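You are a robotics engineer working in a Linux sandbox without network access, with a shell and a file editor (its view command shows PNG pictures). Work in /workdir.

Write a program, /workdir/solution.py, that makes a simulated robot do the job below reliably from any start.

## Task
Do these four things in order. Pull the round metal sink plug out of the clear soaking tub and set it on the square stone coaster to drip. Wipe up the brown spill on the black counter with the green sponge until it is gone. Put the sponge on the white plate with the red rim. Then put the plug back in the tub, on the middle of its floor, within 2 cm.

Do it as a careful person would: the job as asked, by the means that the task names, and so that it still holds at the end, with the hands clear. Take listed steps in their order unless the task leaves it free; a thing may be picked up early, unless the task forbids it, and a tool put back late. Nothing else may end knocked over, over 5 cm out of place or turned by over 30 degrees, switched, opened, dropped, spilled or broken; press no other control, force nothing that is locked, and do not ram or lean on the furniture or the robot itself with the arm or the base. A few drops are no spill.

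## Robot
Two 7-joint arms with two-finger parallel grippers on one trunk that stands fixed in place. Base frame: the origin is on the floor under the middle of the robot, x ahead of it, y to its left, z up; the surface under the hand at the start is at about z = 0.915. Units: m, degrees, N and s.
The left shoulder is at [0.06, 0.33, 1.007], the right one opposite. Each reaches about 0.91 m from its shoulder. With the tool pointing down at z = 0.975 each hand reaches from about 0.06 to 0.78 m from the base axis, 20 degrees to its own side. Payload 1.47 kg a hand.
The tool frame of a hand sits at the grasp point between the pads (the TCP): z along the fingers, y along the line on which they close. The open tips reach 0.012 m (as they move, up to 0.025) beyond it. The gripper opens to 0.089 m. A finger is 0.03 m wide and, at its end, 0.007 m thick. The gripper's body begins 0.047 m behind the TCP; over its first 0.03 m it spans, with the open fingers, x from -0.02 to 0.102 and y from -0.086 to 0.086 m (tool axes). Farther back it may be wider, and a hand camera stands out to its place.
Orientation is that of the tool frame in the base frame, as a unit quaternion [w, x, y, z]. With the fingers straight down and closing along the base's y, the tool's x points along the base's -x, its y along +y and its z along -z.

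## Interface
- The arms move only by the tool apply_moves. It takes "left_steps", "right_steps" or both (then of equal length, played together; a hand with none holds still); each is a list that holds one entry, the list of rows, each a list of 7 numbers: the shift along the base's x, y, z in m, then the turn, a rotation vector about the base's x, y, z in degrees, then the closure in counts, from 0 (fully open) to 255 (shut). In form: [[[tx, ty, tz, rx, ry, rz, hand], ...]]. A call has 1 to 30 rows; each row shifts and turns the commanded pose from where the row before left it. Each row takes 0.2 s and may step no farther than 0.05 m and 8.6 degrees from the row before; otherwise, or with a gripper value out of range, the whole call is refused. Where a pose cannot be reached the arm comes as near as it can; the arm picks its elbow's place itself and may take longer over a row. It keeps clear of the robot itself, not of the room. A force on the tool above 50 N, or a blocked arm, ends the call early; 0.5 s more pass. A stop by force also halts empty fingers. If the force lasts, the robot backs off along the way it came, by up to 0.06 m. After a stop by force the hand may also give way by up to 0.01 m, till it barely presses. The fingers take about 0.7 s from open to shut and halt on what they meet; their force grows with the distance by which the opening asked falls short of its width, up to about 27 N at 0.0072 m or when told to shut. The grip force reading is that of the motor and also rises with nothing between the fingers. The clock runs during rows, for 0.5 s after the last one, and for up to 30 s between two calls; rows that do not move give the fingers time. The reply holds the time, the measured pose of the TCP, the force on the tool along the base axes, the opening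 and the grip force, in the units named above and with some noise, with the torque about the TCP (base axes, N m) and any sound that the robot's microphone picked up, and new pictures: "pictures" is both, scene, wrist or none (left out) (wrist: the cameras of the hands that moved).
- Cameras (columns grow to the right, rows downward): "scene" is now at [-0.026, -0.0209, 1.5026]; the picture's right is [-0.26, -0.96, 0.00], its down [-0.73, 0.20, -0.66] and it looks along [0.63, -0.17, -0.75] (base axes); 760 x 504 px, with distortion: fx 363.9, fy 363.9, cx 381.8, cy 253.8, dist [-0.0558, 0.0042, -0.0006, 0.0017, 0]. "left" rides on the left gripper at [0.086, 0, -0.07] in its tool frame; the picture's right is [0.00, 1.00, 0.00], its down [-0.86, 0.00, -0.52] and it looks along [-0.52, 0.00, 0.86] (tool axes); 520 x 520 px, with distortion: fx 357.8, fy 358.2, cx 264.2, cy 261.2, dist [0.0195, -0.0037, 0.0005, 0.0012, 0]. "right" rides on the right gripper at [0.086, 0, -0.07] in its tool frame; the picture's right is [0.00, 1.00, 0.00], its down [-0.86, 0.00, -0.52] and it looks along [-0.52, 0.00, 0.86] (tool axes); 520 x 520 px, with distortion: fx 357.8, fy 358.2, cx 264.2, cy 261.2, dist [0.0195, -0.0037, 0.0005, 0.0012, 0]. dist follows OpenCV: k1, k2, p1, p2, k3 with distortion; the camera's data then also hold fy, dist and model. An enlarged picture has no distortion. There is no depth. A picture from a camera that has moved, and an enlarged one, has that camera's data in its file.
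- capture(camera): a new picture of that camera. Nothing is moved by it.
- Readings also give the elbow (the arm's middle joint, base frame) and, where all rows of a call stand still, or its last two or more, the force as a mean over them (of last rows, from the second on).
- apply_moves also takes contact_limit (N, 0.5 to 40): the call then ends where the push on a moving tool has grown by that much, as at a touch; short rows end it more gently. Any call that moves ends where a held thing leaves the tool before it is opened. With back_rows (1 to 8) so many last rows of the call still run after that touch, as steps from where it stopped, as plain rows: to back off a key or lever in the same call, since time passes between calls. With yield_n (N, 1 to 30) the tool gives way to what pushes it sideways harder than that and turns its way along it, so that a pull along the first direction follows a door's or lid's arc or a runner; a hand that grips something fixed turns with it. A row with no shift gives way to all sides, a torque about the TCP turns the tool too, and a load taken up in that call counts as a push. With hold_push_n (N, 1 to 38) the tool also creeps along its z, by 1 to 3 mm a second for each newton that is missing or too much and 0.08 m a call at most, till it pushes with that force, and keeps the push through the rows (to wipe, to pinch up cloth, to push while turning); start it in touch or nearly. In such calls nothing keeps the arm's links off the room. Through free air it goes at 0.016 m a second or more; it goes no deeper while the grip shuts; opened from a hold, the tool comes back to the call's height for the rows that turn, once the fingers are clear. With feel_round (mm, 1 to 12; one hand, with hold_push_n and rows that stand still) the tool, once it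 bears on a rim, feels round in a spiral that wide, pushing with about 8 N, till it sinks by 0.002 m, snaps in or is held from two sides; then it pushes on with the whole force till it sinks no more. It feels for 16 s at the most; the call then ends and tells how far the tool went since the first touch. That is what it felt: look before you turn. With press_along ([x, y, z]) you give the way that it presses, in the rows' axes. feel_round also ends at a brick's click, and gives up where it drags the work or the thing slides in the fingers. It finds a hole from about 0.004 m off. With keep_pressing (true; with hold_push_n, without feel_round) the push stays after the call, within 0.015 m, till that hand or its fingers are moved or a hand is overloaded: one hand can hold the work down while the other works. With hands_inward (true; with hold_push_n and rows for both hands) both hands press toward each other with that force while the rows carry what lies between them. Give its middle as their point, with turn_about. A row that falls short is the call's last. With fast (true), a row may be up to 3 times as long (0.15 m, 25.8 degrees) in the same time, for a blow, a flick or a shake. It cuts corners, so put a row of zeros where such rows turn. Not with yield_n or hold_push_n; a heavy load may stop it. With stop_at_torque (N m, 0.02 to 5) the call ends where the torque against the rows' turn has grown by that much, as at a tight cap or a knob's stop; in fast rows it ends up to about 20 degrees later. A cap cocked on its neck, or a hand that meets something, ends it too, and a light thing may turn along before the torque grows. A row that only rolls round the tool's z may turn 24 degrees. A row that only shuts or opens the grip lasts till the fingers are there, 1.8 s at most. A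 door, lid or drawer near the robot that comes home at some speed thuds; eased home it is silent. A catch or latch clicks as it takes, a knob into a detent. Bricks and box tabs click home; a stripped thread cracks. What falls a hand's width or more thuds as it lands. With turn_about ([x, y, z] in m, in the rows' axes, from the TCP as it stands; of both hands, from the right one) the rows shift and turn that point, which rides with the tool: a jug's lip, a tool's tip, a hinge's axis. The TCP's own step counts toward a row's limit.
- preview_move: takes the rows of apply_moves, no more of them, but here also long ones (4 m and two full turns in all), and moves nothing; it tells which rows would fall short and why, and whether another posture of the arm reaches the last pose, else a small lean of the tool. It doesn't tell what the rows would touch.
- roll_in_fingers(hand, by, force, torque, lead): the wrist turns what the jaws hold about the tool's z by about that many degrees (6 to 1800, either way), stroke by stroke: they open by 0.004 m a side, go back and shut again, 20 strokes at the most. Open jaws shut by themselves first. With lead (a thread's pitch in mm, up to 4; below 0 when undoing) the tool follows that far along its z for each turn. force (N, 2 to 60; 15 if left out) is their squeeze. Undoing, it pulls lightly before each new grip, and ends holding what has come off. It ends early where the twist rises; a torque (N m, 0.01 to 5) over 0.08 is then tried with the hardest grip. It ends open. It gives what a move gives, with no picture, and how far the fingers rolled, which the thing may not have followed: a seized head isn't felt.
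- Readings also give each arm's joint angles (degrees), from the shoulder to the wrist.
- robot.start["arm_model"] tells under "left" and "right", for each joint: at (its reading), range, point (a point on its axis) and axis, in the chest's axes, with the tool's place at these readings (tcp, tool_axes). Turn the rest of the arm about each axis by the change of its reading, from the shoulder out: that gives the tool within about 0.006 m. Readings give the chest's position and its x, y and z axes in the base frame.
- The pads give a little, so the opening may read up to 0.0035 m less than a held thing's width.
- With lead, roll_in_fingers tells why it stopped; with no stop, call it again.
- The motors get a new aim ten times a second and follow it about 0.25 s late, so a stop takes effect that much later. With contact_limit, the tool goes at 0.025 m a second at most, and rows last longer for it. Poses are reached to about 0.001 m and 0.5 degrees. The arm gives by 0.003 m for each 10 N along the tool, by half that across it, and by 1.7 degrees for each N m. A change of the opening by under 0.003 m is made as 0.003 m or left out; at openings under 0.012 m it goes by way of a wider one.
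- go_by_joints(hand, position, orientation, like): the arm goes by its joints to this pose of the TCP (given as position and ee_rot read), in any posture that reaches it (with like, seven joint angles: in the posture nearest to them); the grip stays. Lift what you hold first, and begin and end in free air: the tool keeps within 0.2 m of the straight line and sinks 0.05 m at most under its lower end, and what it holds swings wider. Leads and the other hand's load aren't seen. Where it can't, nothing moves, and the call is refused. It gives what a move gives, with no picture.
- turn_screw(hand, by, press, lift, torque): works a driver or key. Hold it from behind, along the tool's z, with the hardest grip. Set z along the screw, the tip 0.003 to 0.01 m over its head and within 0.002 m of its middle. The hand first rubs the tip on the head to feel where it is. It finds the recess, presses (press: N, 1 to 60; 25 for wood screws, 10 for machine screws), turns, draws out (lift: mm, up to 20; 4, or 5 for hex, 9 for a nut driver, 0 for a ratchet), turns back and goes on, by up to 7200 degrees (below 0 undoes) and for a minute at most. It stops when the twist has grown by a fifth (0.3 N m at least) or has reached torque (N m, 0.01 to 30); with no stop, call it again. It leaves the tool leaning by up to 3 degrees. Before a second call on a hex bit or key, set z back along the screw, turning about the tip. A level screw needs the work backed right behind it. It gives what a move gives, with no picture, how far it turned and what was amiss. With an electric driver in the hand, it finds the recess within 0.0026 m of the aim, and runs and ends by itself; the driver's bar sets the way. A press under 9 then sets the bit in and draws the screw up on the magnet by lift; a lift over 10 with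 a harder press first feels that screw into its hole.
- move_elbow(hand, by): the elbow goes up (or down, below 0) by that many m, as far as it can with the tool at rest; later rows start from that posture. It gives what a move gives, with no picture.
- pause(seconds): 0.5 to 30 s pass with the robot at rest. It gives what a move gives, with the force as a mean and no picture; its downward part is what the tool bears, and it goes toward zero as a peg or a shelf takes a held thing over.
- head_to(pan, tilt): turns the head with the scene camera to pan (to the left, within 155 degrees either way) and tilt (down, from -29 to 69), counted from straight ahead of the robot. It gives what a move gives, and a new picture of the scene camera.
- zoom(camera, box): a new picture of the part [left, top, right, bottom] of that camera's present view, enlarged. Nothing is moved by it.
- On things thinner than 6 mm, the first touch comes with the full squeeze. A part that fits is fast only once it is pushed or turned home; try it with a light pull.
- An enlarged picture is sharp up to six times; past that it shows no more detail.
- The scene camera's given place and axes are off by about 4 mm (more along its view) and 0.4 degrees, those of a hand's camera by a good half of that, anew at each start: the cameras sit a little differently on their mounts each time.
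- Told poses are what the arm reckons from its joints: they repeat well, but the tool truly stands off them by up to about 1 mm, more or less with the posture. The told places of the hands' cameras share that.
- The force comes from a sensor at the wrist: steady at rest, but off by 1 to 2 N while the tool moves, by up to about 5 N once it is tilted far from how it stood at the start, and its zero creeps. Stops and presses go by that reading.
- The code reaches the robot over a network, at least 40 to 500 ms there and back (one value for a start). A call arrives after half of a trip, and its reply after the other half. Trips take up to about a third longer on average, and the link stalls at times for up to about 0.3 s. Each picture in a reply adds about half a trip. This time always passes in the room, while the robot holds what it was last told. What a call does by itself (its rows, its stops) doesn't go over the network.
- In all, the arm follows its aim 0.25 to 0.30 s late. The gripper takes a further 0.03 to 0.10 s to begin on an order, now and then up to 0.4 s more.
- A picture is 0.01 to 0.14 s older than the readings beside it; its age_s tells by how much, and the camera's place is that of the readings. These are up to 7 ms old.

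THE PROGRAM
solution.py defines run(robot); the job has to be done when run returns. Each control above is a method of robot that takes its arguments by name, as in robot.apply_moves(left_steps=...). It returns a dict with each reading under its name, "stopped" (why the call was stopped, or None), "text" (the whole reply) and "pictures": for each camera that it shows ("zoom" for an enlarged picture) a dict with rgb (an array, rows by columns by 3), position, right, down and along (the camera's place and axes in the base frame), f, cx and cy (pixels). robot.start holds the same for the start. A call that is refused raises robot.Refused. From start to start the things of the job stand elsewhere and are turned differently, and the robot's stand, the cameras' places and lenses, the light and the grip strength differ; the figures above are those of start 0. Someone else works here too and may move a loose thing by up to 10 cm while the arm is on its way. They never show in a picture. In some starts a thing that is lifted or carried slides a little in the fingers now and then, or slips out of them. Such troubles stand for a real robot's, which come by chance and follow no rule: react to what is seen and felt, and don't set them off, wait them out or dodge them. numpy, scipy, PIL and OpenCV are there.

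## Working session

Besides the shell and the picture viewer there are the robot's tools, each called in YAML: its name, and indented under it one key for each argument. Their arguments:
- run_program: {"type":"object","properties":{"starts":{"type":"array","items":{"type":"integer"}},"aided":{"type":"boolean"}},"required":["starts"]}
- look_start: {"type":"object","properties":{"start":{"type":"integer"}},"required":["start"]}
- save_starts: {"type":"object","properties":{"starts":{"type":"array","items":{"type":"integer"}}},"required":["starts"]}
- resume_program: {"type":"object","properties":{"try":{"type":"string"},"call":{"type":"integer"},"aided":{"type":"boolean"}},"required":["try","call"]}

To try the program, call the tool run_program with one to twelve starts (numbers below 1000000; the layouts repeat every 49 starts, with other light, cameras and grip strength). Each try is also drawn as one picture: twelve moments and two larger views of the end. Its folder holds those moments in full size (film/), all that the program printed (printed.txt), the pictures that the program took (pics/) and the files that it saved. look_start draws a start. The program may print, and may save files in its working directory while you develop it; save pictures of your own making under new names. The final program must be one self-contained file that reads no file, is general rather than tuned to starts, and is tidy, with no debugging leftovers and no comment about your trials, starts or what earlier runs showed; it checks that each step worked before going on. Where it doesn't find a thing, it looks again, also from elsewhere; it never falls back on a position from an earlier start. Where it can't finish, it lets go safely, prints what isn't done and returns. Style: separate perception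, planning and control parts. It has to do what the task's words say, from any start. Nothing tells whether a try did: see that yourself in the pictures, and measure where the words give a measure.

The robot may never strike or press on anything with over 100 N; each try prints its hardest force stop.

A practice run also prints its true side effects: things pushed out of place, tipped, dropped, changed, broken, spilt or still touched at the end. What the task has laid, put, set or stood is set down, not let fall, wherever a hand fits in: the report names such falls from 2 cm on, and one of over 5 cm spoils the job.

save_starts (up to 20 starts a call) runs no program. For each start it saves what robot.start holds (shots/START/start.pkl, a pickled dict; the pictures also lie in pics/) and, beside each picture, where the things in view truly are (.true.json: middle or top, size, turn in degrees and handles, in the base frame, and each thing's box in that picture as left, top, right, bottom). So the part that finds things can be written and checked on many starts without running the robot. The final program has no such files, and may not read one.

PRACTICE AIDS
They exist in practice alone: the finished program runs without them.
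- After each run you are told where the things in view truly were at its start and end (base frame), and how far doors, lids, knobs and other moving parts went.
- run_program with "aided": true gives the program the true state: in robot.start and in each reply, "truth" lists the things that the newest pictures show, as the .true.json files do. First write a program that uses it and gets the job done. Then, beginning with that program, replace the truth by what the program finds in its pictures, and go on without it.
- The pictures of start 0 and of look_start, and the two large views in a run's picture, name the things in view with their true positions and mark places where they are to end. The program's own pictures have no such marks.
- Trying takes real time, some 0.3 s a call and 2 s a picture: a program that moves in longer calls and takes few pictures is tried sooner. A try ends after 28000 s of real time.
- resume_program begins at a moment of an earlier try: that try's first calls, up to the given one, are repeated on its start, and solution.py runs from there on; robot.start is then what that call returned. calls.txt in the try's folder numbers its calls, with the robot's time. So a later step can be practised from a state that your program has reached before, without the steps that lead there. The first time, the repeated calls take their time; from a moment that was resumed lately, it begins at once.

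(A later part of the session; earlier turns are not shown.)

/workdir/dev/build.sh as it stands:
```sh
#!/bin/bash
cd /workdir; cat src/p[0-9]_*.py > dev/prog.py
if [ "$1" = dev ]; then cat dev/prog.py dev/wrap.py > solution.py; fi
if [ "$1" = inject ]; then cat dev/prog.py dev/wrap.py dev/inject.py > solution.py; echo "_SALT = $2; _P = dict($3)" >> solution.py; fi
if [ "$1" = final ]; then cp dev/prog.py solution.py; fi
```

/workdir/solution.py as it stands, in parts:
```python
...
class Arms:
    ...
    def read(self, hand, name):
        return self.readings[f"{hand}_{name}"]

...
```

```bash
cd /workdir; sed -n 1,520p src/p3_ctrl.py
```

```text
# ======================================================================================
# Control
# ======================================================================================

TRAVEL_Z = 1.05                 # an empty hand passes over everything at this height
PARKED = {"left": Pose(np.array([0.20, 0.58, 1.23]), 0.0), "right": Pose(np.array([0.20, -0.60, 1.23]), 0.0)}
SPONGE_GRIP = 0.040
WIPE_FORCE, DRAG_FORCE, SKIM_FORCE = 6.0, 4.0, 1.5
DRAIN_TIME = 6.0
SLIDE_PIXELS = 4                # about 2 mm at the knob
NUDGES = (0.0, 0.004, -0.004)   # narrow fingers may land on the knob; further attempts aim to either side
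ATTEMPTS, WIPE_ROUNDS, REGRIPS = 20, 6, 5


class Setback(Exception):
    """Something went wrong that a fresh look and another attempt may put right."""


class Lost(Setback):
    """A thing is not where it was thought to be."""

    def __init__(self, name):
        super().__init__(f"the {name} is not where it was last seen")
        self.name = name


class Stuck(Exception):
    """The job cannot go on."""


class Arms:
    """Turns poses into rows, and keeps the newest readings."""

    def __init__(self, robot):
        self.robot = robot
        self.readings = robot.start
        self.closure = {"left": 0, "right": 0}

    def read(self, hand, name):
        return self.readings[f"{hand}_{name}"]

    def pose(self, hand):
        position = np.array(self.read(hand, "position"))
        w, x, y, z = self.read(hand, "ee_rot")
        axes = Rotation.from_quat([x, y, z, w]).as_matrix()
        along = axes[:, 2]
        lean = unit(bearing(along)) * np.degrees(np.arctan2(np.hypot(*along[:2]), -along[2]))
        side = Pose(position, 0.0, lean).axes.T @ axes[:, 0]
        twist = self.read(hand, "joint angles")[6] * SIDE[hand]
        return Pose(position, nearest_turn(-bearing(side), outward(hand, position) + twist), lean)

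    def rows(self, hand, poses, step, least=1):
        rows, last = [], self.pose(hand)
        for goal in poses:
            turn = abs(goal.facing - last.facing) + np.linalg.norm(goal.lean - last.lean)
            count = int(np.ceil(max(np.linalg.norm(goal.position - last.position) / step, turn / 8.0, least)))
            stages = [last.toward(goal, k / count) for k in range(count + 1)]
            for a, b in zip(stages, stages[1:]):
                spin = Rotation.from_matrix(b.axes @ a.axes.T).as_rotvec(degrees=True)
                rows.append([*(b.position - a.position).tolist(), *spin.tolist(), self.closure[hand]])
            last = goal
        return rows

    def play(self, rows, **options):
        """Runs the rows of one or both hands; returns why they were stopped, or None."""
        for first in range(0, max(map(len, rows.values())), 30):
            steps = {f"{hand}_steps": [rows[hand][first:first + 30]] for hand in rows}
            self.readings = self.robot.apply_moves(**steps, **options)
            if self.readings["stopped"]:
                break
        return self.readings["stopped"]

    def move(self, hand, poses, step=0.04):
        """A move through free air."""
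        stopped = self.play({hand: self.rows(hand, poses, step)})
        if stopped or np.linalg.norm(self.pose(hand).position - poses[-1].position) > 0.012:
            raise Setback(f"the {hand} hand did not arrive: {stopped or 'out of reach'}")

    def feel(self, hand, pose, force):
        """A slow move that ends at a touch; returns how far it fell short of the pose."""
        self.play({hand: self.rows(hand, [pose], 0.003)}, contact_limit=force)
        return float(np.linalg.norm(self.pose(hand).position - pose.position))

    def rub(self, hand, poses, force):
        """Follows the poses' x and y while pressing down; returns why it was stopped, or None."""
        rows = [[row[0], row[1], 0, 0, 0, 0, row[6]] for row in self.rows(hand, poses, 0.05)]
        return self.play({hand: rows}, hold_push_n=force)

    def drag(self, hand, poses, force):
        """Follows the poses while pressing straight down; returns why it was stopped, or None."""
        return self.play({hand: self.rows(hand, poses, 0.012)}, hold_push_n=force, press_along=[0, 0, -1])

    def aim_fingers(self, hand, opening):
        self.closure[hand] = int(round(255 * np.clip(1 - opening / FULL_OPENING, 0, 1)))

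    def grip(self, hand, opening):
        self.aim_fingers(hand, opening)
        self.play({hand: [[0, 0, 0, 0, 0, 0, self.closure[hand]]] * 2})

    def rest(self, seconds):
        self.readings = self.robot.pause(seconds=seconds)

    def travel(self, hand, goal):
        """Takes an empty hand to the goal, over the top of everything."""
        here = self.pose(hand)
        way = [goal]
        if distance(here.position, goal.position) > 0.04 or abs(here.facing - goal.facing) > 20:
            ends = [end.backed(max(0.0, TRAVEL_Z - end.position[2]) / -end.axes[2, 2]) for end in (here, goal)]
            way = ends + way
        self.move(hand, [leaned_to_reach(hand, pose) for pose in way])

    def is_parked(self, hand):
        return np.linalg.norm(self.pose(hand).position - PARKED[hand].position) < 0.02

    def park(self, hand):
        if not self.is_parked(hand):
            here = self.pose(hand)
            lifted = leaned_to_reach(hand, here.backed(max(0.0, 1.12 - here.position[2])))
            self.move(hand, [lifted, PARKED[hand]])

    def park_both(self):
        """Swings both hands apart at once, from the poses that they start in."""
        count = max(len(self.rows(hand, [PARKED[hand]], 0.04)) for hand in PARKED)
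        self.play({hand: self.rows(hand, [PARKED[hand]], 0.04, count) for hand in PARKED})


class Cameras:
    """Takes views, with the robot's own parts and its load marked as blockers."""

    def __init__(self, robot, arms):
        self.robot, self.arms = robot, arms
        self.pictures = dict(robot.start["pictures"])
        self.gains = {camera: white_balance(View(picture, self.blockers(camera, None)))
                      for camera, picture in self.pictures.items()}
        self.head_errors = []
        self.depth_errors = {hand: [] for hand in SIDE}
        self.mounts = {}
        for hand in SIDE:
            pose, picture = arms.pose(hand), self.pictures[hand]
            self.mounts[hand] = {key: np.asarray(picture[key]) @ pose.axes for key in ("right", "down", "along")}
            self.mounts[hand]["position"] = pose.to_tool(picture["position"])

    def turn_head(self, pan, tilt):
        self.pictures["scene"] = self.robot.head_to(pan=pan, tilt=tilt)["pictures"]["scene"]
        return self.view("scene", self.pictures["scene"], None)

    def blockers(self, camera, load):
        found = []
        for hand in SIDE:
            pose = self.arms.pose(hand)
            found += [pose.to_base(finger) for finger in finger_points(self.arms.read(hand, "gripper_width"))]
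            if load and load.hand == hand:
                found.append(pose.to_base(load.foot + 1.15 * (load.hull - load.foot)))
            if camera == "scene":
                joints = [SHOULDER[hand], np.array(self.arms.read(hand, "elbow")),
                          pose.backed(WRIST_BACK).position, pose.backed(0.08).position]
                ball = 0.085 * np.vstack([np.eye(3), -np.eye(3)])
                found += [np.vstack([a + ball, b + ball]) for a, b in zip(joints, joints[1:])]
        return found

    def compare(self, by_head, by_hand):
        """Learns the head camera's error from a place that a hand's camera has seen from close by."""
        if distance(by_head, by_hand) < 0.028:
            self.head_errors.append([*(by_hand - by_head), 0.0])

    def gauge(self, hand, view, thing):
        """Learns the error of a hand's camera along its view from the size of a thing."""
        self.depth_errors[hand].append(depth_error(view, thing))

    def view(self, camera, picture, load):
        if camera == "scene":
            offset = np.median(self.head_errors or [0.0], axis=0)
        else:
            offset = np.median(self.depth_errors[camera] or [0.0]) * np.asarray(picture["along"])
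        balanced = {**picture, "rgb": np.minimum(picture["rgb"] * self.gains[camera], 255)}
        return View(balanced, self.blockers(camera, load), offset)

    def whole(self, camera, load=None):
        return self.view(camera, self.robot.capture(camera=camera)["pictures"][camera], load)

    def close_up(self, camera, xy, half, load=None):
        """An enlarged view of the counter round xy."""
        lens = dict(self.pictures[camera])
        if camera in self.mounts:
            pose = self.arms.pose(camera)
            lens.update({key: pose.axes @ axis for key, axis in self.mounts[camera].items()})
            lens["position"] += pose.position
        ring = [np.asarray(xy) + half * unit(angle) for angle in range(0, 360, 30)]
        pixels = project(lens, prism(ring, COUNTER_Z, COUNTER_Z + 0.04), distort=False)
        size = np.array(lens["rgb"].shape[1::-1])
        pixels = np.clip(pixels[np.isfinite(pixels).all(axis=1)], 0, size)
        if len(pixels) == 0 or np.ptp(pixels, axis=0).min() < 20:
            return self.whole(camera, load)
        frame = [int(edge) for edge in (*pixels.min(axis=0), *pixels.max(axis=0))]
        return self.view(camera, self.robot.zoom(camera=camera, box=frame)["pictures"]["zoom"], load)


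def vantage(hand, xy, height):
    """A pose from which the hand's camera looks straight down on xy, where there is least glare."""
    facing = outward(hand, xy)
    return Pose(np.array([*(xy - 0.04 * unit(facing)), COUNTER_Z + height]), facing, 24.0 * unit(facing))


class Job:
    def __init__(self, robot):
        self.robot = robot
        self.arms = Arms(robot)
        self.cameras = Cameras(robot, self.arms)
        self.things = {}
        self.surveyed = {}
        self.load = None
        self.terrain = None
        self.spill = None
        self.narrow_attempts = self.regrips = 0

    # ---- Finding things ----

    def others(self, *names):
        return [thing for name, thing in self.things.items() if name not in names]

    def spot(self, view, name, near=None, within=0.13):
        """Looks for a thing in a view, at the height of what it stands on."""
        movable = name in ("plug", "sponge")
        foot = support_z(self.others(name), near) if movable and near is not None else COUNTER_Z
        thing = find(view, name, near, within, foot)
        if thing and movable and support_z(self.others(name), thing.xy) != foot:
            thing = find(view, name, thing.xy, 0.015, support_z(self.others(name), thing.xy))
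        return thing

    def base_of(self, name):
        """The tub, coaster or plate that the plug or the sponge lies well inside, or None."""
        under = [t.name for t in self.others("plug", "sponge") if t.gap(self.things[name].xy) < -0.02]
        return under[0] if under else None

    def note(self, thing):
        """Takes in a thing's new place; what lies on it has gone along."""
        for name in {"plug", "sponge"} & set(self.things):
            if self.base_of(name) == thing.name:
                shift = thing.xy - self.things[thing.name].xy
                self.things[name] = replace(self.things[name], xy=self.things[name].xy + shift)
        self.things[thing.name] = thing

    def update(self, hand, view, name):
        """Takes a thing's place from a hand's view, if that shows it."""
        thing = self.spot(view, name, self.things[name].xy)
        if thing:
            self.note(thing)
            self.cameras.gauge(hand, view, thing)
            if name in self.surveyed:
                self.cameras.compare(self.surveyed.pop(name), thing.xy)
        return thing

    def look(self, hand, name, base=None):
        """Finds a thing and its base with the hand's camera; returns how far it is from its last place."""
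        last = self.things[name]
        half = max(MODELS[name].radius, 0.085)
        missing = [base, name] if base else [name]
        for take in (lambda: self.cameras.close_up(hand, last.xy, half, self.load),
                     lambda: self.cameras.whole(hand, self.load)):
            view = take()
            while missing and self.update(hand, view, missing[0]):
                missing.pop(0)
            if not missing:
                return distance(self.things[name].xy, last.xy)
        raise Lost(missing[0])

    def review(self):
        """Notes, from the head, which of the larger things have been moved."""
        view = self.cameras.whole("scene", self.load)
        for name in ("tub", "coaster", "plate", "sponge"):
            thing = find_moved(view, self.things[name]) if name in self.things else None
            if thing:
                self.note(thing)

    def clear_view(self):
        """Takes the hands out of the head's view of the counter; a load stays low over it."""
        for hand in SIDE:
            if self.load and self.load.hand == hand:
                x, y = self.spill.mean(axis=0)
                self.carry(np.array([x - 0.03, SIDE[hand] * (abs(y) + 0.19)]), self.arms.pose(hand).facing)
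            else:
                self.arms.park(hand)

    def search_views(self, near=None):
        """Views of the counter: from above a thing's last place, from the head, then from the free hands."""
        if near is not None and not self.load:
            hand = min(SIDE, key=lambda hand: strain(hand, [near], TRAVEL_Z))
            self.use(hand)
            self.arms.travel(hand, vantage(hand, np.clip(near, (0.30, -0.40), (0.70, 0.40)), 0.22))
            yield self.cameras.whole(hand)
        self.clear_view()
        yield self.cameras.whole("scene", self.load)
        for hand, side in SIDE.items():
            if not (self.load and self.load.hand == hand):
                for x, y in ((0.56, 0.10), (0.38, 0.10), (0.40, 0.32), (0.62, 0.30)):
                    self.arms.travel(hand, vantage(hand, np.array([x, side * y]), 0.26))
                    yield self.cameras.whole(hand, self.load)
                self.arms.park(hand)

    def search(self, name):
        """Looks over the whole counter for a thing."""
        self.things[name].doubt = 0.10
        for view in self.search_views(self.things[name].xy):
            thing = self.spot(view, name)
            if thing:
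                self.note(thing)
                return
        if not self.load:
            raise Stuck(f"the {name} is nowhere to be seen")
        self.set_aside({self.load.hand})
        self.search(name)

    def survey(self):
        self.arms.park_both()
        overview = self.cameras.turn_head(0.0, 52.0)
        for name in ("plate", "coaster", "sponge", "tub"):
            self.things[name] = thing = match(overview, name, COUNTER_Z, WORK_LOW, WORK_HIGH)
            if thing.score >= MODELS[name].least.elsewhere:
                self.surveyed[name] = thing.xy
            else:
                self.search(name)
        tub = self.things["tub"]
        closer = self.cameras.close_up("scene", tub.xy, 0.13)
        self.things["plug"] = self.spot(closer, "plug", tub.xy, 0.05) or replace(tub, name="plug", score=0.0)
        self.spill = self.search_spill(overview)
        self.terrain = map_terrain(overview, self.others(), self.spill)

    def search_spill(self, overview):
        """Looks from straight above at each brown patch within reach, till one proves to be a puddle."""
        chart, tried = Chart(WORK_LOW, WORK_HIGH, 0.003), []
        for view in chain([overview], self.search_views()):
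            for patch in find_patches(view, chart, self.others()):
                effort, hand = min((strain(hand, [patch.middle], COUNTER_Z + 0.03), hand) for hand in SIDE)
                if effort > 0 or any(distance(patch.middle, xy) < 0.02 for xy in tried):
                    continue
                tried.append(patch.middle)
                self.use(hand)
                self.arms.travel(hand, vantage(hand, patch.middle, 0.18))
                below = find_patches(self.cameras.whole(hand), Chart.around(patch.middle, 0.15, 0.002), self.others())
                for puddle in filter(Patch.is_puddle, below):
                    if view is overview:
                        self.cameras.compare(patch.middle, puddle.middle)
                    return puddle.points
                self.arms.park(hand)
        raise Stuck("the spill is nowhere to be seen")

    # ---- Taking, carrying and setting down ----

    def use(self, hand):
        self.arms.park("right" if hand == "left" else "left")

    def close_in(self, hand, name, grasp_for):
        """Brings the open hand near a thing in two stages, looking again at each; returns the grasp."""
        self.use(hand)
        for _ in range(4):
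            self.arms.travel(hand, grasp_for(self.things[name]).backed(0.11))
            if self.look(hand, name, self.base_of(name)) > 0.025:
                continue
            self.arms.travel(hand, grasp_for(self.things[name]).backed(0.05))
            if self.look(hand, name) < 0.012:
                grasp = grasp_for(self.things[name])
                self.arms.travel(hand, grasp.backed(0.05))
                return grasp
        raise Lost(name)

    def holding(self):
        hand = self.load.hand
        opening = self.arms.read(hand, "gripper_width")
        if self.load.name == "plug":
            return 0.012 < opening < 0.030
        return self.arms.read(hand, "finger_force") > 2.5

    def unload(self):
        """Notes the load as lying under the hand."""
        load, self.load = self.load, None
        pose = self.arms.pose(load.hand)
        xy = load.place(pose)[0]
        self.things[load.name] = Thing(load.name, xy, pose.facing, support_z(self.others(), xy))
        return load

    def check_load(self):
        if self.load and not self.holding():
            raise Setback(f"the {self.unload().name} is not in the fingers")

    def check_seat(self):
        """Sets down a plug that has slid in the fingers, for a new grip."""
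        self.check_load()
        load = self.load
        if load.seat is None or self.regrips >= REGRIPS:
            return
        pose = self.arms.pose(load.hand)
        if knob_slide(load.seat, self.cameras.whole(load.hand), pose.to_base([0, 0, 0.0145])) < SLIDE_PIXELS:
            return
        self.regrips += 1
        xy = load.place(pose)[0]
        if self.things["tub"].gap(xy) < 0:
            self.set_down(xy, support_z(self.others(), xy))
        else:
            self.set_aside({load.hand})
        raise Setback("the plug has slid in the fingers")

    def take(self, hand, name, grasp, opening):
        short = self.arms.feel(hand, grasp, 4.0)
        if short > 0.012:
            raise Setback(f"the fingers met something above the {name}")
        if self.arms.readings["stopped"]:
            self.arms.move(hand, [self.arms.pose(hand).backed(0.002)])
        moved = find_moved(self.cameras.whole(hand), self.things[name]) if name == "sponge" else None
        if moved and moved.score > 0.7:
            self.note(moved)
            raise Setback("the sponge does not lie between the fingers")
        self.arms.grip(hand, opening)
        self.load = Load.taken(hand, self.things.pop(name), self.arms.pose(hand))
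        self.check_load()

    def take_plug(self, goal):
        z = COUNTER_Z + 0.042
        hand = min(SIDE, key=lambda hand: strain(hand, [self.things["plug"].xy, goal], z))
        self.arms.aim_fingers(hand, PLUG_OPENING)

        def grasp_for(plug):
            lean = max(lean_needed(hand, xy, z + 0.01) for xy in (plug.xy, goal))
            return plug_grasp(hand, plug, lean, self.things["tub"])

        grasp = self.close_in(hand, "plug", grasp_for)
        tub = self.things["tub"]
        if rim_room(grasp, tub) < 0.006:
            grasp = replace(grasp, position=grasp.to_base([0, NUDGES[self.narrow_attempts % len(NUDGES)], 0]))
            self.narrow_attempts += 1
            self.arms.move(hand, [grasp.backed(0.05)])
            self.arms.grip(hand, NARROW_OPENING)
        self.take(hand, "plug", grasp, 0.0)
        self.narrow_attempts = 0
        self.load.seat = self.cameras.whole(hand)
        if tub.gap(grasp.position[:2]) < 0 < tub.gap(goal):
            self.drain()

    def drain(self):
        """Holds the plug just over the water, so that it does not leave a trail on the counter."""
        self.shift(self.things["tub"].xy, COUNTER_Z + 0.043)
        self.arms.rest(DRAIN_TIME)
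        self.check_load()

    def take_sponge(self, goal, slack):
        """Takes the sponge with plumb fingers, in a hand that gets to the goal with at most `slack` of lean.

        Where no hand can do both, the sponge is first slid to, or set down at, a place between.
        """
        z = COUNTER_Z + 0.034
        for _ in range(5):
            xy = self.things["sponge"].xy
            able = [hand for hand in SIDE if lean_needed(hand, goal, z + 0.01) <= slack]
            carrier = min(able or SIDE, key=lambda hand: strain(hand, [xy, goal], z))
            hand = carrier if lean_needed(carrier, xy, z) < 4 else min(SIDE, key=lambda h: strain(h, [xy], z))
            self.arms.aim_fingers(hand, FULL_OPENING)
            grasp = self.close_in(hand, "sponge", lambda sponge: sponge_approach(hand, sponge))
            if too_far_to_grasp(hand, self.things["sponge"]):
                self.draw_in(hand, grasp)
                continue
            self.take(hand, "sponge", grasp, SPONGE_GRIP)
            if hand == carrier and np.linalg.norm(grasp.lean) < 4.5:
                return
            self.set_aside({hand, carrier})
        raise Setback("the sponge could not be brought within easy reach")

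    def place_for(self, name, hands, near):
        spot = free_spot(self.terrain, self.others(name), self.spill, near, hands)
        if spot is None:
            raise Stuck("there is no free place on the counter")
        return spot

    def draw_in(self, hand, press):
        """Slides the sponge, with the fingertips on its top, to a place where the hand can grasp it."""
        sponge = self.things["sponge"]
        spot = self.place_for("sponge", {hand}, sponge.xy)
        route = plan_route(self.terrain, self.others("sponge"), SPONGE_RADIUS, sponge.xy, spot)
        self.arms.grip(hand, NARROW_OPENING)
        self.arms.move(hand, [leaned_to_reach(hand, press.raised(0.012))], 0.02)
        self.arms.feel(hand, press.raised(-0.012), 3.0)
        if not self.arms.readings["stopped"]:
            raise Setback("the fingertips did not meet the sponge")
        stopped = self.arms.drag(hand, [sponge_press(hand, xy) for xy in resampled(route[:, :2], 0.012)], DRAG_FORCE)
        if stopped:
            raise Setback(f"the sliding was stopped: {stopped}")
        self.note(replace(sponge, xy=spot))
        self.arms.move(hand, [leaned_to_reach(hand, self.arms.pose(hand).backed(0.05))], 0.02)

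    def set_aside(self, hands):
        pose = self.arms.pose(self.load.hand)
        spot = self.place_for(self.load.name, hands, self.load.place(pose)[0])
        turn = outward(self.load.hand, spot) - outward(self.load.hand, pose.position)
        self.carry(spot, pose.facing + turn)
        self.set_down(spot, COUNTER_Z)

    def move_load(self, poses, step):
        try:
            self.arms.move(self.load.hand, poses, step)
        finally:
            self.check_load()

    def shift(self, goal, z):
        """Lifts the load to z and takes it straight over a goal close by."""
        here = self.arms.pose(self.load.hand)
        self.move_load([self.load.pose_at(xy, z, here.facing) for xy in (self.load.place(here)[0], goal)], 0.01)

    def skim(self, poses):
        """Feels the way close over the tub's rim; after a touch, the load is to go higher."""
        hand = self.load.hand
        stopped = self.arms.play({hand: self.arms.rows(hand, poses, 0.005)}, contact_limit=SKIM_FORCE)
        self.check_load()
        if stopped:
            self.load.rim_gap = CARRY_GAP
            raise Setback(f"the {self.load.name} has touched the rim")

    def carry(self, goal, facing):
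        """Takes the load over the goal, as low as is safe."""
        load = self.load
        here = self.arms.pose(load.hand)
        route = plan_route(self.terrain, self.others(), load.radius, load.place(here)[0], goal, load.rim_gap)
        for kind, poses in plan_legs(load, here, route, facing):
```

```bash
cd /workdir; sed -n 520,720p src/p3_ctrl.py; cat dev/exp_drip.py; cat dev/wrap.py; cat dev/summ.py
```

```text
        for kind, poses in plan_legs(load, here, route, facing):
            if kind == "climb":
                self.check_seat()
            if kind == "skim":
                self.skim(poses)
            else:
                self.move_load(poses, 0.025 if kind == "pass" else 0.015)

    def set_down(self, xy, z):
        """Lowers the load till it rests at height z, lets go and backs off."""
        load, hand = self.load, self.load.hand
        facing = self.arms.pose(hand).facing
        self.arms.feel(hand, load.pose_at(xy, z - 0.012, facing), 3.0)
        self.check_load()
        pose = self.arms.pose(hand)
        if load.place(pose)[1] > z + 0.025:
            raise Setback(f"the {load.name} met something on its way down")
        self.release()

    def release(self):
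        load = self.unload()
        self.arms.grip(load.hand, PLUG_OPENING if load.name == "plug" else FULL_OPENING)
        self.arms.move(load.hand, [leaned_to_reach(load.hand, self.arms.pose(load.hand).backed(0.11))], 0.02)

    def bring_over(self, base):
        """Carries the load over the middle of the coaster, plate or tub, as the hand's camera finds it there."""
        hand = self.load.hand
        self.review()
        for _ in range(4):
            goal = self.things[base].xy
            self.carry(goal, outward(hand, goal))
            if self.look(hand, base) < 0.02:
                return self.carry(self.things[base].xy, self.arms.pose(hand).facing)
        raise Lost(base)

    def deliver(self, base, tolerance):
        """Sets the load on the middle of the coaster, plate or tub, and sees that it is there."""
        name, hand = self.load.name, self.load.hand
        xy, lowest = self.load.place(self.arms.pose(hand))
        if self.things[base].gap(xy) < -0.02 and lowest < support_z(self.others(), xy) + 0.005:
            self.shift(self.things[base].xy, lowest + 0.012)
        else:
            self.bring_over(base)
        goal = self.things[base].xy
        self.set_down(goal, support_z(self.others(), goal))
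        self.look(hand, name, base)
        off = distance(self.things[name].xy, self.things[base].xy)
        if off > tolerance:
            raise Setback(f"the {name} lies {100 * off:.1f} cm from the middle of the {base}")

    def persist(self, attempt):
        """Repeats an attempt till it goes through, searching for whatever gets lost."""
        missing = None
        for _ in range(ATTEMPTS):
            try:
                if missing:
                    self.search(missing)
                    missing = None
                return attempt()
            except Lost as lost:
                print(f"Looking again: {lost}.")
                missing = lost.name
            except Setback as setback:
                print(f"Trying again: {setback}.")
        raise Stuck("too many attempts failed")

    # ---- The four steps ----

    def put_plug(self, base, tolerance):
        def attempt():
            if not self.load:
                self.take_plug(self.things[base].xy)
            self.deliver(base, tolerance)

        self.regrips = 0
        self.persist(attempt)

    def put_sponge(self):
        def attempt():
            goal = self.things["plate"].xy
            if self.load and lean_needed(self.load.hand, goal, COUNTER_Z + 0.044) > 21:
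                self.set_aside(set(SIDE))
            if not self.load:
                self.take_sponge(goal, 21)
            self.deliver("plate", 0.03)

        self.persist(attempt)

    def wipe_spill(self):
        mess = Mess(self.spill)

        def attempt():
            if not self.load:
                self.take_sponge(mess.middle, 0.0)
            while True:
                self.clear_view()
                self.review()
                mess.inspect(self.cameras.close_up("scene", mess.middle, 0.16, self.load), self.others())
                if mess.gone() or mess.rounds == WIPE_ROUNDS:
                    return
                self.wipe_once(mess)

        self.persist(attempt)
        if mess.area(mess.puddles) > 2e-4:
            raise Stuck("some of the spill does not come off")

    def wipe_once(self, mess):
        load, hand, chart = self.load, self.load.hand, mess.chart
        ground = self.terrain.chart.index(chart.xy)
        beyond = np.linalg.norm(chart.xy - SHOULDER[hand][:2], axis=-1) > PLUMB_MOST + SPONGE_SIZE[1] / 2
        low = beyond | (self.terrain.inside[ground] < 0.005)
        tall = self.terrain.clutter[ground]
        for thing in self.others():
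            if MODELS[thing.name].height > 0.04:
                tall = tall | (thing.gap(chart.xy) < max(0.008, mess.room_beside(thing)))
            else:
                low = low | (thing.gap(chart.xy) < mess.room_beside(thing))
        mess.dirt[chart.gap_to(low | tall) < 0.006] = 0.0
        ahead = outward(hand, mess.middle)
        facing = self.arms.pose(hand).facing
        facings = sorted(ahead + np.arange(-90, 90, 10), key=lambda turn: abs(turn - facing))
        wipe = plan_wipe(chart, mess.dirt, low, tall, facings)
        if wipe is None:
            raise Stuck("there is no room to wipe")
        self.carry(wipe.path[0], wipe.facing)
        self.arms.feel(hand, load.pose_at(wipe.path[0], COUNTER_Z - 0.01, wipe.facing), 3.0)
        self.check_load()
        if load.place(self.arms.pose(hand))[1] > COUNTER_Z + 0.010:
            self.release()
            raise Setback("the sponge has sagged in the fingers")
        poses = [load.pose_at(xy, COUNTER_Z, wipe.facing) for xy in resampled(wipe.path, 0.02)[1:]]
        stopped = self.arms.rub(hand, poses, WIPE_FORCE)
        self.check_load()
        if stopped:
            raise Setback(f"the wiping was stopped: {stopped}")
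        mess.wiped(wipe)

    def check_result(self):
        """A last look with the hands away; what has been moved since is put right."""
        self.clear_view()
        self.review()
        if distance(self.things["sponge"].xy, self.things["plate"].xy) > 0.04:
            self.put_sponge()
            self.clear_view()
        view = self.cameras.close_up("scene", self.things["tub"].xy, 0.13)
        tub, plug = (self.spot(view, name, self.things[name].xy, 0.05) for name in ("tub", "plug"))
        if tub and plug and distance(plug.xy, tub.xy) > 0.017:
            self.things["plug"] = plug
            self.put_plug("tub", 0.010)

    # ---- The whole ----

    def let_go(self):
        """Sets down what is held, as gently as can be, and takes the hands away."""
        try:
            if self.load:
                self.set_aside({self.load.hand})
        except (Setback, Stuck, self.robot.Refused):
            if self.load:
                pose = self.arms.pose(self.load.hand)
                self.arms.feel(self.load.hand, pose.raised(COUNTER_Z + 0.02 - pose.position[2]), 3.0)
                self.release()
        for hand in SIDE:
            self.arms.park(hand)

    def work(self):
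        steps = [("finding the things", lambda: self.persist(self.survey)),
                 ("setting the plug on the coaster", lambda: self.put_plug("coaster", 0.014)),
                 ("wiping up the spill", self.wipe_spill),
                 ("putting the sponge on the plate", self.put_sponge),
                 ("putting the plug back in the tub", lambda: self.put_plug("tub", 0.010)),
                 ("checking the result", self.check_result)]
        for number, (title, step) in enumerate(steps):
            try:
                step()
                print(f"Done: {title}.")
            except (Setback, Stuck, self.robot.Refused) as trouble:
                print(f"Not done: {', '.join(title for title, _ in steps[number:])} ({trouble}).")
                break
        try:
            self.let_go()
        except (Setback, self.robot.Refused) as trouble:
            print(f"The hands could not be parked: {trouble}.")


def run(robot):
    Job(robot).work()

def run(robot):
    job = Job(_R(robot)); job.persist(job.survey)
    for k in range(3):
        job.put_plug('coaster', 0.014); print('on coaster', k + 1, 'call', _S['n'])
        job.put_plug('tub', 0.012); job.let_go(); print('in tub, parked', k + 1, 'call', _S['n'])
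    for box in ([250,130,400,280],[250,250,400,400],[350,130,500,280],[350,250,500,400]):
        robot.zoom(camera='scene', box=box)


# ---- development wrapper ----
import pickle as _pk, os as _os, time as _time
import builtins as _b
_LOG = open('log.txt', 'w', buffering=1)
def _log(*a): _b.print(*a, file=_LOG)
def print(*a): _log(*a); _b.print(*a) if not str(a[0]).startswith('Done') else None
_TN = {'plug': 'plug', 'tub': 'soak tub', 'coaster': 'travertine coaster', 'sponge': 'green sponge', 'plate': 'side plate'}
_S = {'truth': {}, 'n': 0, 'clock': 0, 'views': 0}
class _R:
    def __init__(s, r): s._r = r; s.start = r.start; s.Refused = r.Refused; s._note(r.start)
    def _note(s, rep):
        if rep.get('pictures') and 'truth' in rep:
            _S['now'] = {t['name']: t for t in rep['truth']}
            for t in rep['truth']:
                n = t['name']
                if (t.get('centre') or t.get('top')) and not n.startswith(('pecan in', 'orange')):
                    o = _S['truth'].get(n); c = t.get('centre') or t.get('top')
                    if o and distance(c, o.get('centre') or o.get('top')) > 0.004:
                        _log('   TRUTH moved' if n not in ('plug', 'green sponge') else '   truth', n, o.get('centre') or o.get('top'), '->', c, 'tilt', t.get('tilt'))
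                    _S['truth'][n] = t
    def __getattr__(s, name):
        f = getattr(s._r, name)
        def g(**k):
            rep = f(**k); _S['n'] += 1; s._note(rep); _S['clock'] = rep.get('clock', _S['clock'])
            if name == 'apply_moves':
                h = 'left' if 'left_steps' in k else 'right'
                st = rep['stopped']
                _log('  #%d t%.0f %s n%d %s p%s F%s w%.4f ff%.1f q4 %.0f q7 %.0f el%s %s' % (_S['n'], rep['clock'], h[0], len(k[h + '_steps'][0]), {a: b for a, b in k.items() if 'steps' not in a} or '', rep[h + '_position'], rep[h + '_force'], rep[h + '_gripper_width'], rep[h + '_finger_force'], rep[h + '_joint angles'][3], rep[h + '_joint angles'][6], np.round(rep[h + '_elbow'], 2).tolist(), 'touch' if st and 'as much as was asked' in st else ('STOP ' + st if st else '')))
                for line in rep['text'].split('\n'):
                    if 'sound' in line or 'heard' in line or 'short' in line: _log('   NOTE', line)
            return rep
        return g
_cview = Cameras.view
def _vi(self, camera, picture, load):
    v = _cview(self, camera, picture, load); _S['views'] += 1; v.id = _S['views']; v.truth = dict(_S['truth'])
    _pk.dump({'camera': camera, 'told': picture['position'], 'pic': {k: x for k, x in v.camera.items() if k != 'rgb'}, 'png': cv2.imencode('.png', np.round(v.rgb).astype(np.uint8)[:, :, ::-1])[1], 'gains': self.gains[camera], 'blockers': list(v.blockers), 'truth': dict(_S['truth']), 'now': list(_S.get('now', {})), 'call': _S['n']}, open('view%03d.pkl' % v.id, 'wb'))
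    return v
Cameras.view = _vi
_find = find; _match = match
def match(*a):
    t = _match(*a); _S.setdefault('tried', []).append(t)
    if a[0].id == 1:
        T = _S['truth'].get(_TN[t.name]); _log('   SURVEY %s %s score %.2f %s' % (t.name, np.round(t.xy, 3).tolist(), t.score, 'err %s' % np.round((t.xy - (T.get('centre') or T.get('top'))[:2]) * 1000).astype(int).tolist() if T else ''))
    return t
def find(view, name, near=None, within=0.13, foot=COUNTER_Z):
    _S['tried'] = []; r = _find(view, name, near, within, foot); t = r or _S['tried'][0]
    T = _S['truth'].get(_TN[name]); e = ''
    if T:
        c = T.get('centre') or T.get('top'); e = 'err %s%s' % (np.round((t.xy - c[:2]) * 1000).astype(int).tolist(), '' if _TN[name] in _S.get('now', {}) else ' (old)')
        if T.get('tilt'): e += ' TILT %s' % T['tilt']
    _log('   FIND v%d %s near %s foot %.3f -> %s yaw %.0f score %.2f %s %s' % (view.id, name, None if near is None else np.round(near, 3).tolist(), foot, np.round(t.xy, 3).tolist(), t.yaw, t.score, e, ('WEAK' if len(_S['tried']) > 1 else '') if r else 'MISS'))
    return r
_insp = Mess.inspect
def _in(self, view, things):
    pre = self.dirt.max(); _insp(self, view, things)
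    _log('   MESS v%d round %d predicted %.4f puddles %d dirt %.3f cells %d' % (view.id, self.rounds, pre, self.puddles.sum(), self.dirt.max(), (self.dirt > 0.01).sum()))
    im = self.last[0].copy(); im2 = im.copy(); im2[self.dirt > 0.01] = (0, 0, 255); im2[self.dirt > 0.029] = (0, 255, 0); im2[self.dirt > 0.09] = (255, 255, 0); im2[self.puddles] = (255, 0, 0)
    cv2.imwrite('mess%d.png' % self.rounds, np.hstack([im, im2])[::-1, ::-1, ::-1].astype(np.uint8))
Mess.inspect = _in
_pw = plan_wipe
def plan_wipe(*a):
    t = _time.time(); w = _pw(*a)
    if w: _log('   WIPE facing %.0f length %.2f left %.3f  (%.1fs)' % (w.facing, np.linalg.norm(np.diff(w.path, axis=0), axis=1).sum(), w.left.max(), _time.time() - t))
    return w
def run(robot):
    job = Job(_R(robot)); _log('   GAINS', {k: g.round(2).tolist() for k, g in job.cameras.gains.items()}); _inject(job); job.work(); _log('   HEAD', np.round(job.cameras.head_errors, 3).tolist(), {h: np.round(np.array(e) * 1000).astype(int).tolist() for h, e in job.cameras.depth_errors.items()})
    if job.spill is not None and not job.load:
        job.arms.aim_fingers('left', FULL_OPENING)
        job.arms.travel('left', vantage('left', job.spill.mean(axis=0), 0.18)); v = job.cameras.whole('left')
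        cv2.imwrite('after.png', v.rgb[:, :, ::-1].astype(np.uint8)); job.arms.park('left')

_fm = find_moved
def find_moved(view, last):
    t = _fm(view, last)
    if t: _log('   REVIEW v%d %s %s -> %s' % (view.id, last.name, np.round(last.xy, 3), np.round(t.xy, 3)))
    return t

def _inject(job): pass

_ks = knob_slide
def knob_slide(before, after, knob):
    px = _ks(before, after, knob)
    def true(v):
        T = v.truth.get('plug')
        if not T: return np.zeros(3)
        c = v.picture; d = np.array(T['centre']) - c['position']; a, dn = np.array(c['along']), np.array(c['down'])
        return np.array([d @ (-a * 0.517 - dn * 0.856), d @ c['right'], d @ (a * 0.856 - dn * 0.517)])
    _log('   SEAT v%d v%d px %d true shift %s tilt %s' % (before.id, after.id, px, np.round(1000 * (true(after) - true(before))).tolist(), after.truth.get('plug', {}).get('tilt')))
    return px
import json,glob,pickle,sys,os
for s in sorted(int(x) for x in os.listdir('shots')):
    th={}
    for c in ['scene','left','right']:
        for t in json.load(open(f'shots/{s}/pics/000_{c}.true.json'))['things']:
            th.setdefault(t['name'],t)
    st=pickle.load(open(f'shots/{s}/start.pkl','rb'))
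    g=lambda n:(th[n].get('centre') or th[n].get('top'))[:2] if n in th else None
    print(s,'plug',g('plug'),th.get('soaking tub',{}).get('yaw'),'co',g('travertine coaster'),'sp',g('green sponge'),'pl',g('side plate'),[n for n in th if n not in('plug','travertine coaster','green sponge','side plate','soak tub','soaking tub','nut dish','pecan in its shell')])
```

```bash
cd /workdir; dev/build.sh dev; cat dev/exp_drip.py >> solution.py; python3 -c "import ast;ast.parse(open('solution.py').read())"; ls runs | tail -5
```

```text
049_start5
049_start6
049_start7
049_start8
049_start9
```

run_program:
  starts: [57,46,327,996,1013,124,50,836263,222091,626073,588545,359916]
  aided: true

```text
start 57: the program ran to its end; ended at 292 s after 145 calls; force stops 0; side effects: none; picture: runs/050_start57/film.png
truly, at the start (base frame, m): plug middle [0.648, 0.07, 0.932], turned -90.0 degrees; travertine coaster middle [0.272, 0.144, 0.919], turned 155.0 degrees; green sponge middle [0.68, 0.28, 0.93]; side plate middle [0.333, -0.11, 0.925], turned -146.0 degrees; soak tub top [0.648, 0.07, 0.919], turned -90.0 degrees; pecan in its shell middle [0.545, -0.463, 0.931], turned -82.0 degrees; pecan in its shell middle [0.545, -0.495, 0.931], turned -94.0 degrees; pecan in its shell middle [0.545, -0.431, 0.931], turned -92.0 degrees; pecan in its shell middle [0.545, -0.527, 0.931], turned -94.0 degrees; pecan in its shell middle [0.545, -0.399, 0.931], turned -96.0 degrees; pecan in its shell middle [0.545, -0.559, 0.931], turned -82.0 degrees; pecan in its shell middle [0.545, -0.367, 0.931], turned -83.0 degrees; pecan in its shell middle [0.545, -0.335, 0.931], turned -90.0 degrees; wooden fruit tray middle [0.6, -0.45, 0.932], turned -90.0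 degrees; orange half middle [0.635, -0.443, 0.939], turned -90.0 degrees; orange half middle [0.635, -0.531, 0.939], turned -90.0 degrees
truly, at the end (base frame, m): plug middle [0.647, 0.067, 0.932], turned -59.0 degrees; travertine coaster middle [0.272, 0.143, 0.919], turned 155.0 degrees; green sponge middle [0.68, 0.28, 0.93]; side plate middle [0.333, -0.11, 0.925], turned -146.0 degrees; soak tub top [0.648, 0.07, 0.919], turned -90.0 degrees
truly, parts that move: citrus press lever turns from 0 (shut) to 92 (open) degrees: 0 at the start, 0 to 0 on the way, 0 at the end; pecan cracker lever turns from 0 (shut) to 92 (open) degrees: 0 at the start, 0 to 0 on the way, 0 at the end
Trying again: the fingers met something above the plug.
on coaster 1 call 36
in tub, parked 1 call 57
on coaster 2 call 78
in tub, parked 2 call 99
on coaster 3 call 120
in tub, parked 3 call 141

start 46: the program ran to its end; ended at 382 s after 177 calls; force stops 0; side effects: none; picture: runs/050_start46/film.png
truly, at the start (base frame, m): plug middle [0.652, 0.02, 0.932], turned -90.0 degrees; travertine coaster middle [0.362, 0.047, 0.919], turned 112.0 degrees; green sponge middle [0.78, 0.23, 0.93]; side plate middle [0.37, -0.249, 0.925], turned -150.0 degrees; soak tub top [0.652, 0.02, 0.919], turned -90.0 degrees; soaking tub middle [0.652, 0.02, 0.945], turned -90.0 degrees
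truly, at the end (base frame, m): plug middle [0.652, 0.02, 0.932], turned -99.0 degrees; travertine coaster middle [0.362, 0.047, 0.919], turned 112.0 degrees; green sponge middle [0.78, 0.23, 0.93]; side plate middle [0.37, -0.249, 0.925], turned -150.0 degrees; soak tub top [0.652, 0.02, 0.919], turned -90.0 degrees
Trying again: the plug is not in the fingers.
on coaster 1 call 42
Trying again: the plug is not in the fingers.
in tub, parked 1 call 74
on coaster 2 call 95
Trying again: the plug has slid in the fingers.
in tub, parked 2 call 131
on coaster 3 call 152
in tub, parked 3 call 173

start 327: the program ran to its end; ended at 302 s after 148 calls; force stops 0; side effects: none; picture: runs/050_start327/film.png
truly, at the start (base frame, m): plug middle [0.731, 0.07, 0.932], turned -90.0 degrees; travertine coaster middle [0.465, 0.055, 0.919], turned -64.0 degrees; green sponge middle [0.88, 0.28, 0.93]; side plate middle [0.521, -0.204, 0.925], turned -57.0 degrees
truly, at the end (base frame, m): plug middle [0.73, 0.066, 0.932], turned -91.0 degrees; travertine coaster middle [0.465, 0.055, 0.919], turned -64.0 degrees; green sponge middle [0.88, 0.28, 0.93]; side plate middle [0.521, -0.204, 0.925], turned -57.0 degrees
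on coaster 1 call 26
in tub, parked 1 call 47
on coaster 2 call 68
in tub, parked 2 call 89
Trying again: the plug is not in the fingers.
on coaster 3 call 123
in tub, parked 3 call 144

start 996: the program ran to its end; ended at 304 s after 159 calls; force stops 0; side effects: none; picture: runs/050_start996/film.png
truly, at the start (base frame, m): plug middle [0.653, 0.02, 0.932], turned -90.0 degrees; travertine coaster middle [0.269, 0.121, 0.919], turned 111.0 degrees; green sponge middle [0.73, 0.23, 0.93]; side plate middle [0.333, -0.126, 0.925], turned 110.0 degrees; soak tub top [0.653, 0.02, 0.919], turned -90.0 degrees; soaking tub middle [0.653, 0.02, 0.945], turned -90.0 degrees; nut dish middle [0.693, -0.21, 0.938], turned -90.0 degrees; pecan in its shell middle [0.595, -0.385, 0.931], turned -90.0 degrees
truly, at the end (base frame, m): plug middle [0.654, 0.022, 0.932], turned -100.0 degrees; travertine coaster middle [0.27, 0.121, 0.919], turned 111.0 degrees; green sponge middle [0.73, 0.23, 0.93]; side plate middle [0.333, -0.126, 0.925], turned 110.0 degrees; soak tub top [0.653, 0.02, 0.919], turned -90.0 degrees
truly, parts that move: citrus press lever turns from 0 (shut) to 92 (open) degrees: 0 at the start, 0 to 0 on the way, 0 at the end; pecan cracker lever turns from 0 (shut) to 92 (open) degrees: 0 at the start, 0 to 0 on the way, 0 at the end
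on coaster 1 call 26
Trying again: the plug is not in the fingers.
in tub, parked 1 call 60
on coaster 2 call 81
in tub, parked 2 call 102
on coaster 3 call 123
Trying again: the plug is not in the fingers.
in tub, parked 3 call 155

start 1013: the program ran to its end; ended at 267 s after 135 calls; force stops 0; side effects: none; picture: runs/050_start1013/film.png
truly, at the start (base frame, m): plug middle [0.731, 0.07, 0.932], turned -90.0 degrees; travertine coaster middle [0.465, 0.055, 0.919], turned -64.0 degrees; green sponge middle [0.88, 0.28, 0.93]; side plate middle [0.521, -0.204, 0.925], turned -57.0 degrees; soak tub top [0.731, 0.07, 0.919], turned -90.0 degrees
truly, at the end (base frame, m): plug middle [0.73, 0.069, 0.932], turned -92.0 degrees; travertine coaster middle [0.465, 0.055, 0.919], turned -64.0 degrees; green sponge middle [0.88, 0.28, 0.93]; side plate middle [0.521, -0.204, 0.925], turned -57.0 degrees; soak tub top [0.731, 0.07, 0.919], turned -90.0 degrees
on coaster 1 call 26
in tub, parked 1 call 47
on coaster 2 call 68
in tub, parked 2 call 89
on coaster 3 call 110
in tub, parked 3 call 131

start 124: the program ran to its end; ended at 307 s after 143 calls; force stops 0; side effects: none; picture: runs/050_start124/film.png
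truly, at the start (base frame, m): plug middle [0.556, 0.02, 0.932], turned -90.0 degrees; travertine coaster middle [0.319, 0.125, 0.919], turned -47.0 degrees; green sponge middle [0.78, 0.23, 0.93]; side plate middle [0.361, -0.333, 0.925], turned 86.0 degrees; soak tub top [0.556, 0.02, 0.919], turned -90.0 degrees; soaking tub middle [0.556, 0.02, 0.945], turned -90.0 degrees; nut dish middle [0.596, -0.21, 0.938], turned -90.0 degrees; pecan in its shell middle [0.645, -0.385, 0.931], turned -90.0 degrees
truly, at the end (base frame, m): plug middle [0.558, 0.02, 0.932], turned -68.0 degrees; travertine coaster middle [0.319, 0.125, 0.919], turned -47.0 degrees; green sponge middle [0.78, 0.23, 0.93]; side plate middle [0.361, -0.333, 0.925], turned 86.0 degrees
on coaster 1 call 28
in tub, parked 1 call 49
on coaster 2 call 76
in tub, parked 2 call 97
on coaster 3 call 118
in tub, parked 3 call 139

start 50: the program ran to its end; ended at 335 s after 186 calls; force stops 0; side effects: none; picture: runs/050_start50/film.png
truly, at the start (base frame, m): plug middle [0.633, 0.02, 0.932], turned -90.0 degrees; travertine coaster middle [0.343, 0.053, 0.919], turned -67.0 degrees; green sponge middle [0.68, 0.23, 0.93]; side plate middle [0.421, -0.178, 0.925], turned 49.0 degrees; soak tub top [0.633, 0.02, 0.919], turned -90.0 degrees; soaking tub middle [0.633, 0.02, 0.945], turned -90.0 degrees
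truly, at the end (base frame, m): plug middle [0.648, 0.017, 0.932], turned -101.0 degrees; travertine coaster middle [0.343, 0.053, 0.919], turned -67.0 degrees; green sponge middle [0.68, 0.23, 0.93]; side plate middle [0.421, -0.178, 0.925], turned 49.0 degrees; soak tub top [0.649, 0.021, 0.919], turned -89.0 degrees
truly, parts that move: citrus press lever turns from 0 (shut) to 92 (open) degrees: 0 at the start, 0 to 0 on the way, 0 at the end; pecan cracker lever turns from 0 (shut) to 92 (open) degrees: 0 at the start, 0 to 0 on the way, 0 at the end
Trying again: the plug has slid in the fingers.
Trying again: the plug is not in the fingers.
Trying again: the plug is not in the fingers.
on coaster 1 call 59
in tub, parked 1 call 80
on coaster 2 call 101
in tub, parked 2 call 122
on coaster 3 call 143
Trying again: the plug has slid in the fingers.
Trying again: the plug has touched the rim.
in tub, parked 3 call 182

start 836263: the program ran to its end; ended at 271 s after 145 calls; force stops 0; side effects: none; picture: runs/050_start836263/film.png
truly, at the start (base frame, m): plug middle [0.515, 0.07, 0.932], turned -90.0 degrees; travertine coaster middle [0.38, 0.129, 0.919], turned 117.0 degrees; green sponge middle [0.78, 0.28, 0.93]; side plate middle [0.365, -0.134, 0.925], turned -71.0 degrees; soak tub top [0.515, 0.07, 0.919], turned -90.0 degrees; soaking tub middle [0.515, 0.07, 0.945], turned -90.0 degrees; nut dish middle [0.555, -0.16, 0.938], turned -90.0 degrees; pecan in its shell middle [0.645, -0.335, 0.931], turned -90.0 degrees
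truly, at the end (base frame, m): plug middle [0.514, 0.065, 0.932], turned -101.0 degrees; travertine coaster middle [0.38, 0.128, 0.919], turned 117.0 degrees; green sponge middle [0.78, 0.28, 0.93]; side plate middle [0.365, -0.134, 0.925], turned -71.0 degrees; soak tub top [0.515, 0.07, 0.919], turned -90.0 degrees
on coaster 1 call 26
Trying again: the plug is not in the fingers.
in tub, parked 1 call 57
on coaster 2 call 78
in tub, parked 2 call 99
on coaster 3 call 120
in tub, parked 3 call 141

start 222091: the program ran to its end; ended at 322 s after 178 calls; force stops 0; side effects: none; picture: runs/050_start222091/film.png
truly, at the start (base frame, m): plug middle [0.714, 0.02, 0.932], turned -90.0 degrees; travertine coaster middle [0.371, 0.036, 0.919], turned 134.0 degrees; green sponge middle [0.73, 0.23, 0.93]; side plate middle [0.399, -0.279, 0.925], turned 94.0 degrees; soak tub top [0.714, 0.02, 0.919], turned -90.0 degrees; pecan in its shell middle [0.595, -0.385, 0.931], turned -90.0 degrees
truly, at the end (base frame, m): plug middle [0.714, 0.018, 0.932], turned -97.0 degrees; travertine coaster middle [0.371, 0.035, 0.919], turned 134.0 degrees; green sponge middle [0.73, 0.23, 0.93]; side plate middle [0.399, -0.279, 0.925], turned 94.0 degrees; soak tub top [0.714, 0.02, 0.919], turned -90.0 degrees
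truly, parts that move: citrus press lever turns from 0 (shut) to 92 (open) degrees: 0 at the start, 0 to 0 on the way, 0 at the end; pecan cracker lever turns from 0 (shut) to 92 (open) degrees: 0 at the start, 0 to 0 on the way, 0 at the end
on coaster 1 call 26
in tub, parked 1 call 47
on coaster 2 call 68
in tub, parked 2 call 89
Trying again: the plug is not in the fingers.
Trying again: the plug is not in the fingers.
on coaster 3 call 138
Trying again: the plug has slid in the fingers.
in tub, parked 3 call 174

start 626073: the program ran to its end; ended at 282 s after 148 calls; force stops 0; side effects: none; picture: runs/050_start626073/film.png
truly, at the start (base frame, m): plug middle [0.639, 0.07, 0.932], turned -90.0 degrees; travertine coaster middle [0.344, 0.127, 0.919], turned -8.0 degrees; green sponge middle [0.68, 0.28, 0.93]; side plate middle [0.321, -0.147, 0.925], turned 28.0 degrees; soak tub top [0.639, 0.07, 0.919], turned -90.0 degrees; soaking tub middle [0.639, 0.07, 0.945], turned -90.0 degrees; nut dish middle [0.679, -0.16, 0.938], turned -90.0 degrees; pecan in its shell middle [0.545, -0.335, 0.931], turned -90.0 degrees; pecan in its shell middle [0.545, -0.367, 0.931], turned -83.0 degrees; orange half middle [0.635, -0.355, 0.939], turned -90.0 degrees; pecan in its shell middle [0.545, -0.399, 0.931], turned -96.0 degrees; pecan in its shell middle [0.545, -0.431, 0.931], turned -92.0 degrees
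truly, at the end (base frame, m): plug middle [0.638, 0.068, 0.932], turned -96.0 degrees; travertine coaster middle [0.345, 0.127, 0.919], turned -8.0 degrees; green sponge middle [0.68, 0.28, 0.93]; side plate middle [0.321, -0.147, 0.925], turned 28.0 degrees; soak tub top [0.638, 0.07, 0.919], turned -90.0 degrees
truly, parts that move: citrus press lever turns from 0 (shut) to 92 (open) degrees: 0 at the start, 0 to 0 on the way, 0 at the end; pecan cracker lever turns from 0 (shut) to 92 (open) degrees: 0 at the start, 0 to 0 on the way, 0 at the end
on coaster 1 call 26
in tub, parked 1 call 47
on coaster 2 call 68
Trying again: the plug has touched the rim.
in tub, parked 2 call 92
on coaster 3 call 113
Trying again: the plug is not in the fingers.
in tub, parked 3 call 144

start 588545: the program ran to its end; ended at 257 s after 135 calls; force stops 0; side effects: none; picture: runs/050_start588545/film.png
truly, at the start (base frame, m): plug middle [0.558, -0.03, 0.932], turned -90.0 degrees; travertine coaster middle [0.384, -0.051, 0.919], turned 155.0 degrees; green sponge middle [0.68, 0.18, 0.93]; side plate middle [0.365, -0.311, 0.925], turned 170.0 degrees; soak tub top [0.558, -0.03, 0.919], turned -90.0 degrees; soaking tub middle [0.558, -0.03, 0.945], turned -90.0 degrees; nut dish middle [0.598, -0.26, 0.938], turned -90.0 degrees
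truly, at the end (base frame, m): plug middle [0.558, -0.033, 0.932], turned -90.0 degrees; travertine coaster middle [0.384, -0.051, 0.919], turned 155.0 degrees; green sponge middle [0.68, 0.18, 0.93]; side plate middle [0.365, -0.311, 0.925], turned 170.0 degrees
truly, parts that move: citrus press lever turns from 0 (shut) to 92 (open) degrees: 0 at the start, 0 to 0 on the way, 0 at the end
on coaster 1 call 26
in tub, parked 1 call 47
on coaster 2 call 68
in tub, parked 2 call 89
on coaster 3 call 110
in tub, parked 3 call 131

start 359916: the program ran to its end; ended at 364 s after 174 calls; force stops 0; side effects: none; picture: runs/050_start359916/film.png
truly, at the start (base frame, m): plug middle [0.405, -0.03, 0.932], turned -90.0 degrees; travertine coaster middle [0.22, -0.084, 0.919], turned 177.0 degrees; green sponge middle [0.68, 0.18, 0.93]; side plate middle [0.278, -0.304, 0.925], turned 4.0 degrees; soak tub top [0.405, -0.03, 0.919], turned -90.0 degrees; soaking tub middle [0.405, -0.03, 0.945], turned -90.0 degrees; nut dish middle [0.445, -0.26, 0.938], turned -90.0 degrees; pecan in its shell middle [0.545, -0.435, 0.931], turned -90.0 degrees; pecan in its shell middle [0.545, -0.467, 0.931], turned -83.0 degrees
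truly, at the end (base frame, m): plug middle [0.403, -0.033, 0.932], turned -83.0 degrees; travertine coaster middle [0.219, -0.084, 0.919], turned 177.0 degrees; green sponge middle [0.68, 0.18, 0.93]; side plate middle [0.278, -0.304, 0.925], turned 4.0 degrees; soak tub top [0.405, -0.03, 0.919], turned -90.0 degrees
Trying again: the plug has slid in the fingers.
on coaster 1 call 41
in tub, parked 1 call 62
Trying again: the plug is not in the fingers.
on coaster 2 call 94
Trying again: the plug is not in the fingers.
in tub, parked 2 call 128
on coaster 3 call 149
in tub, parked 3 call 170
```

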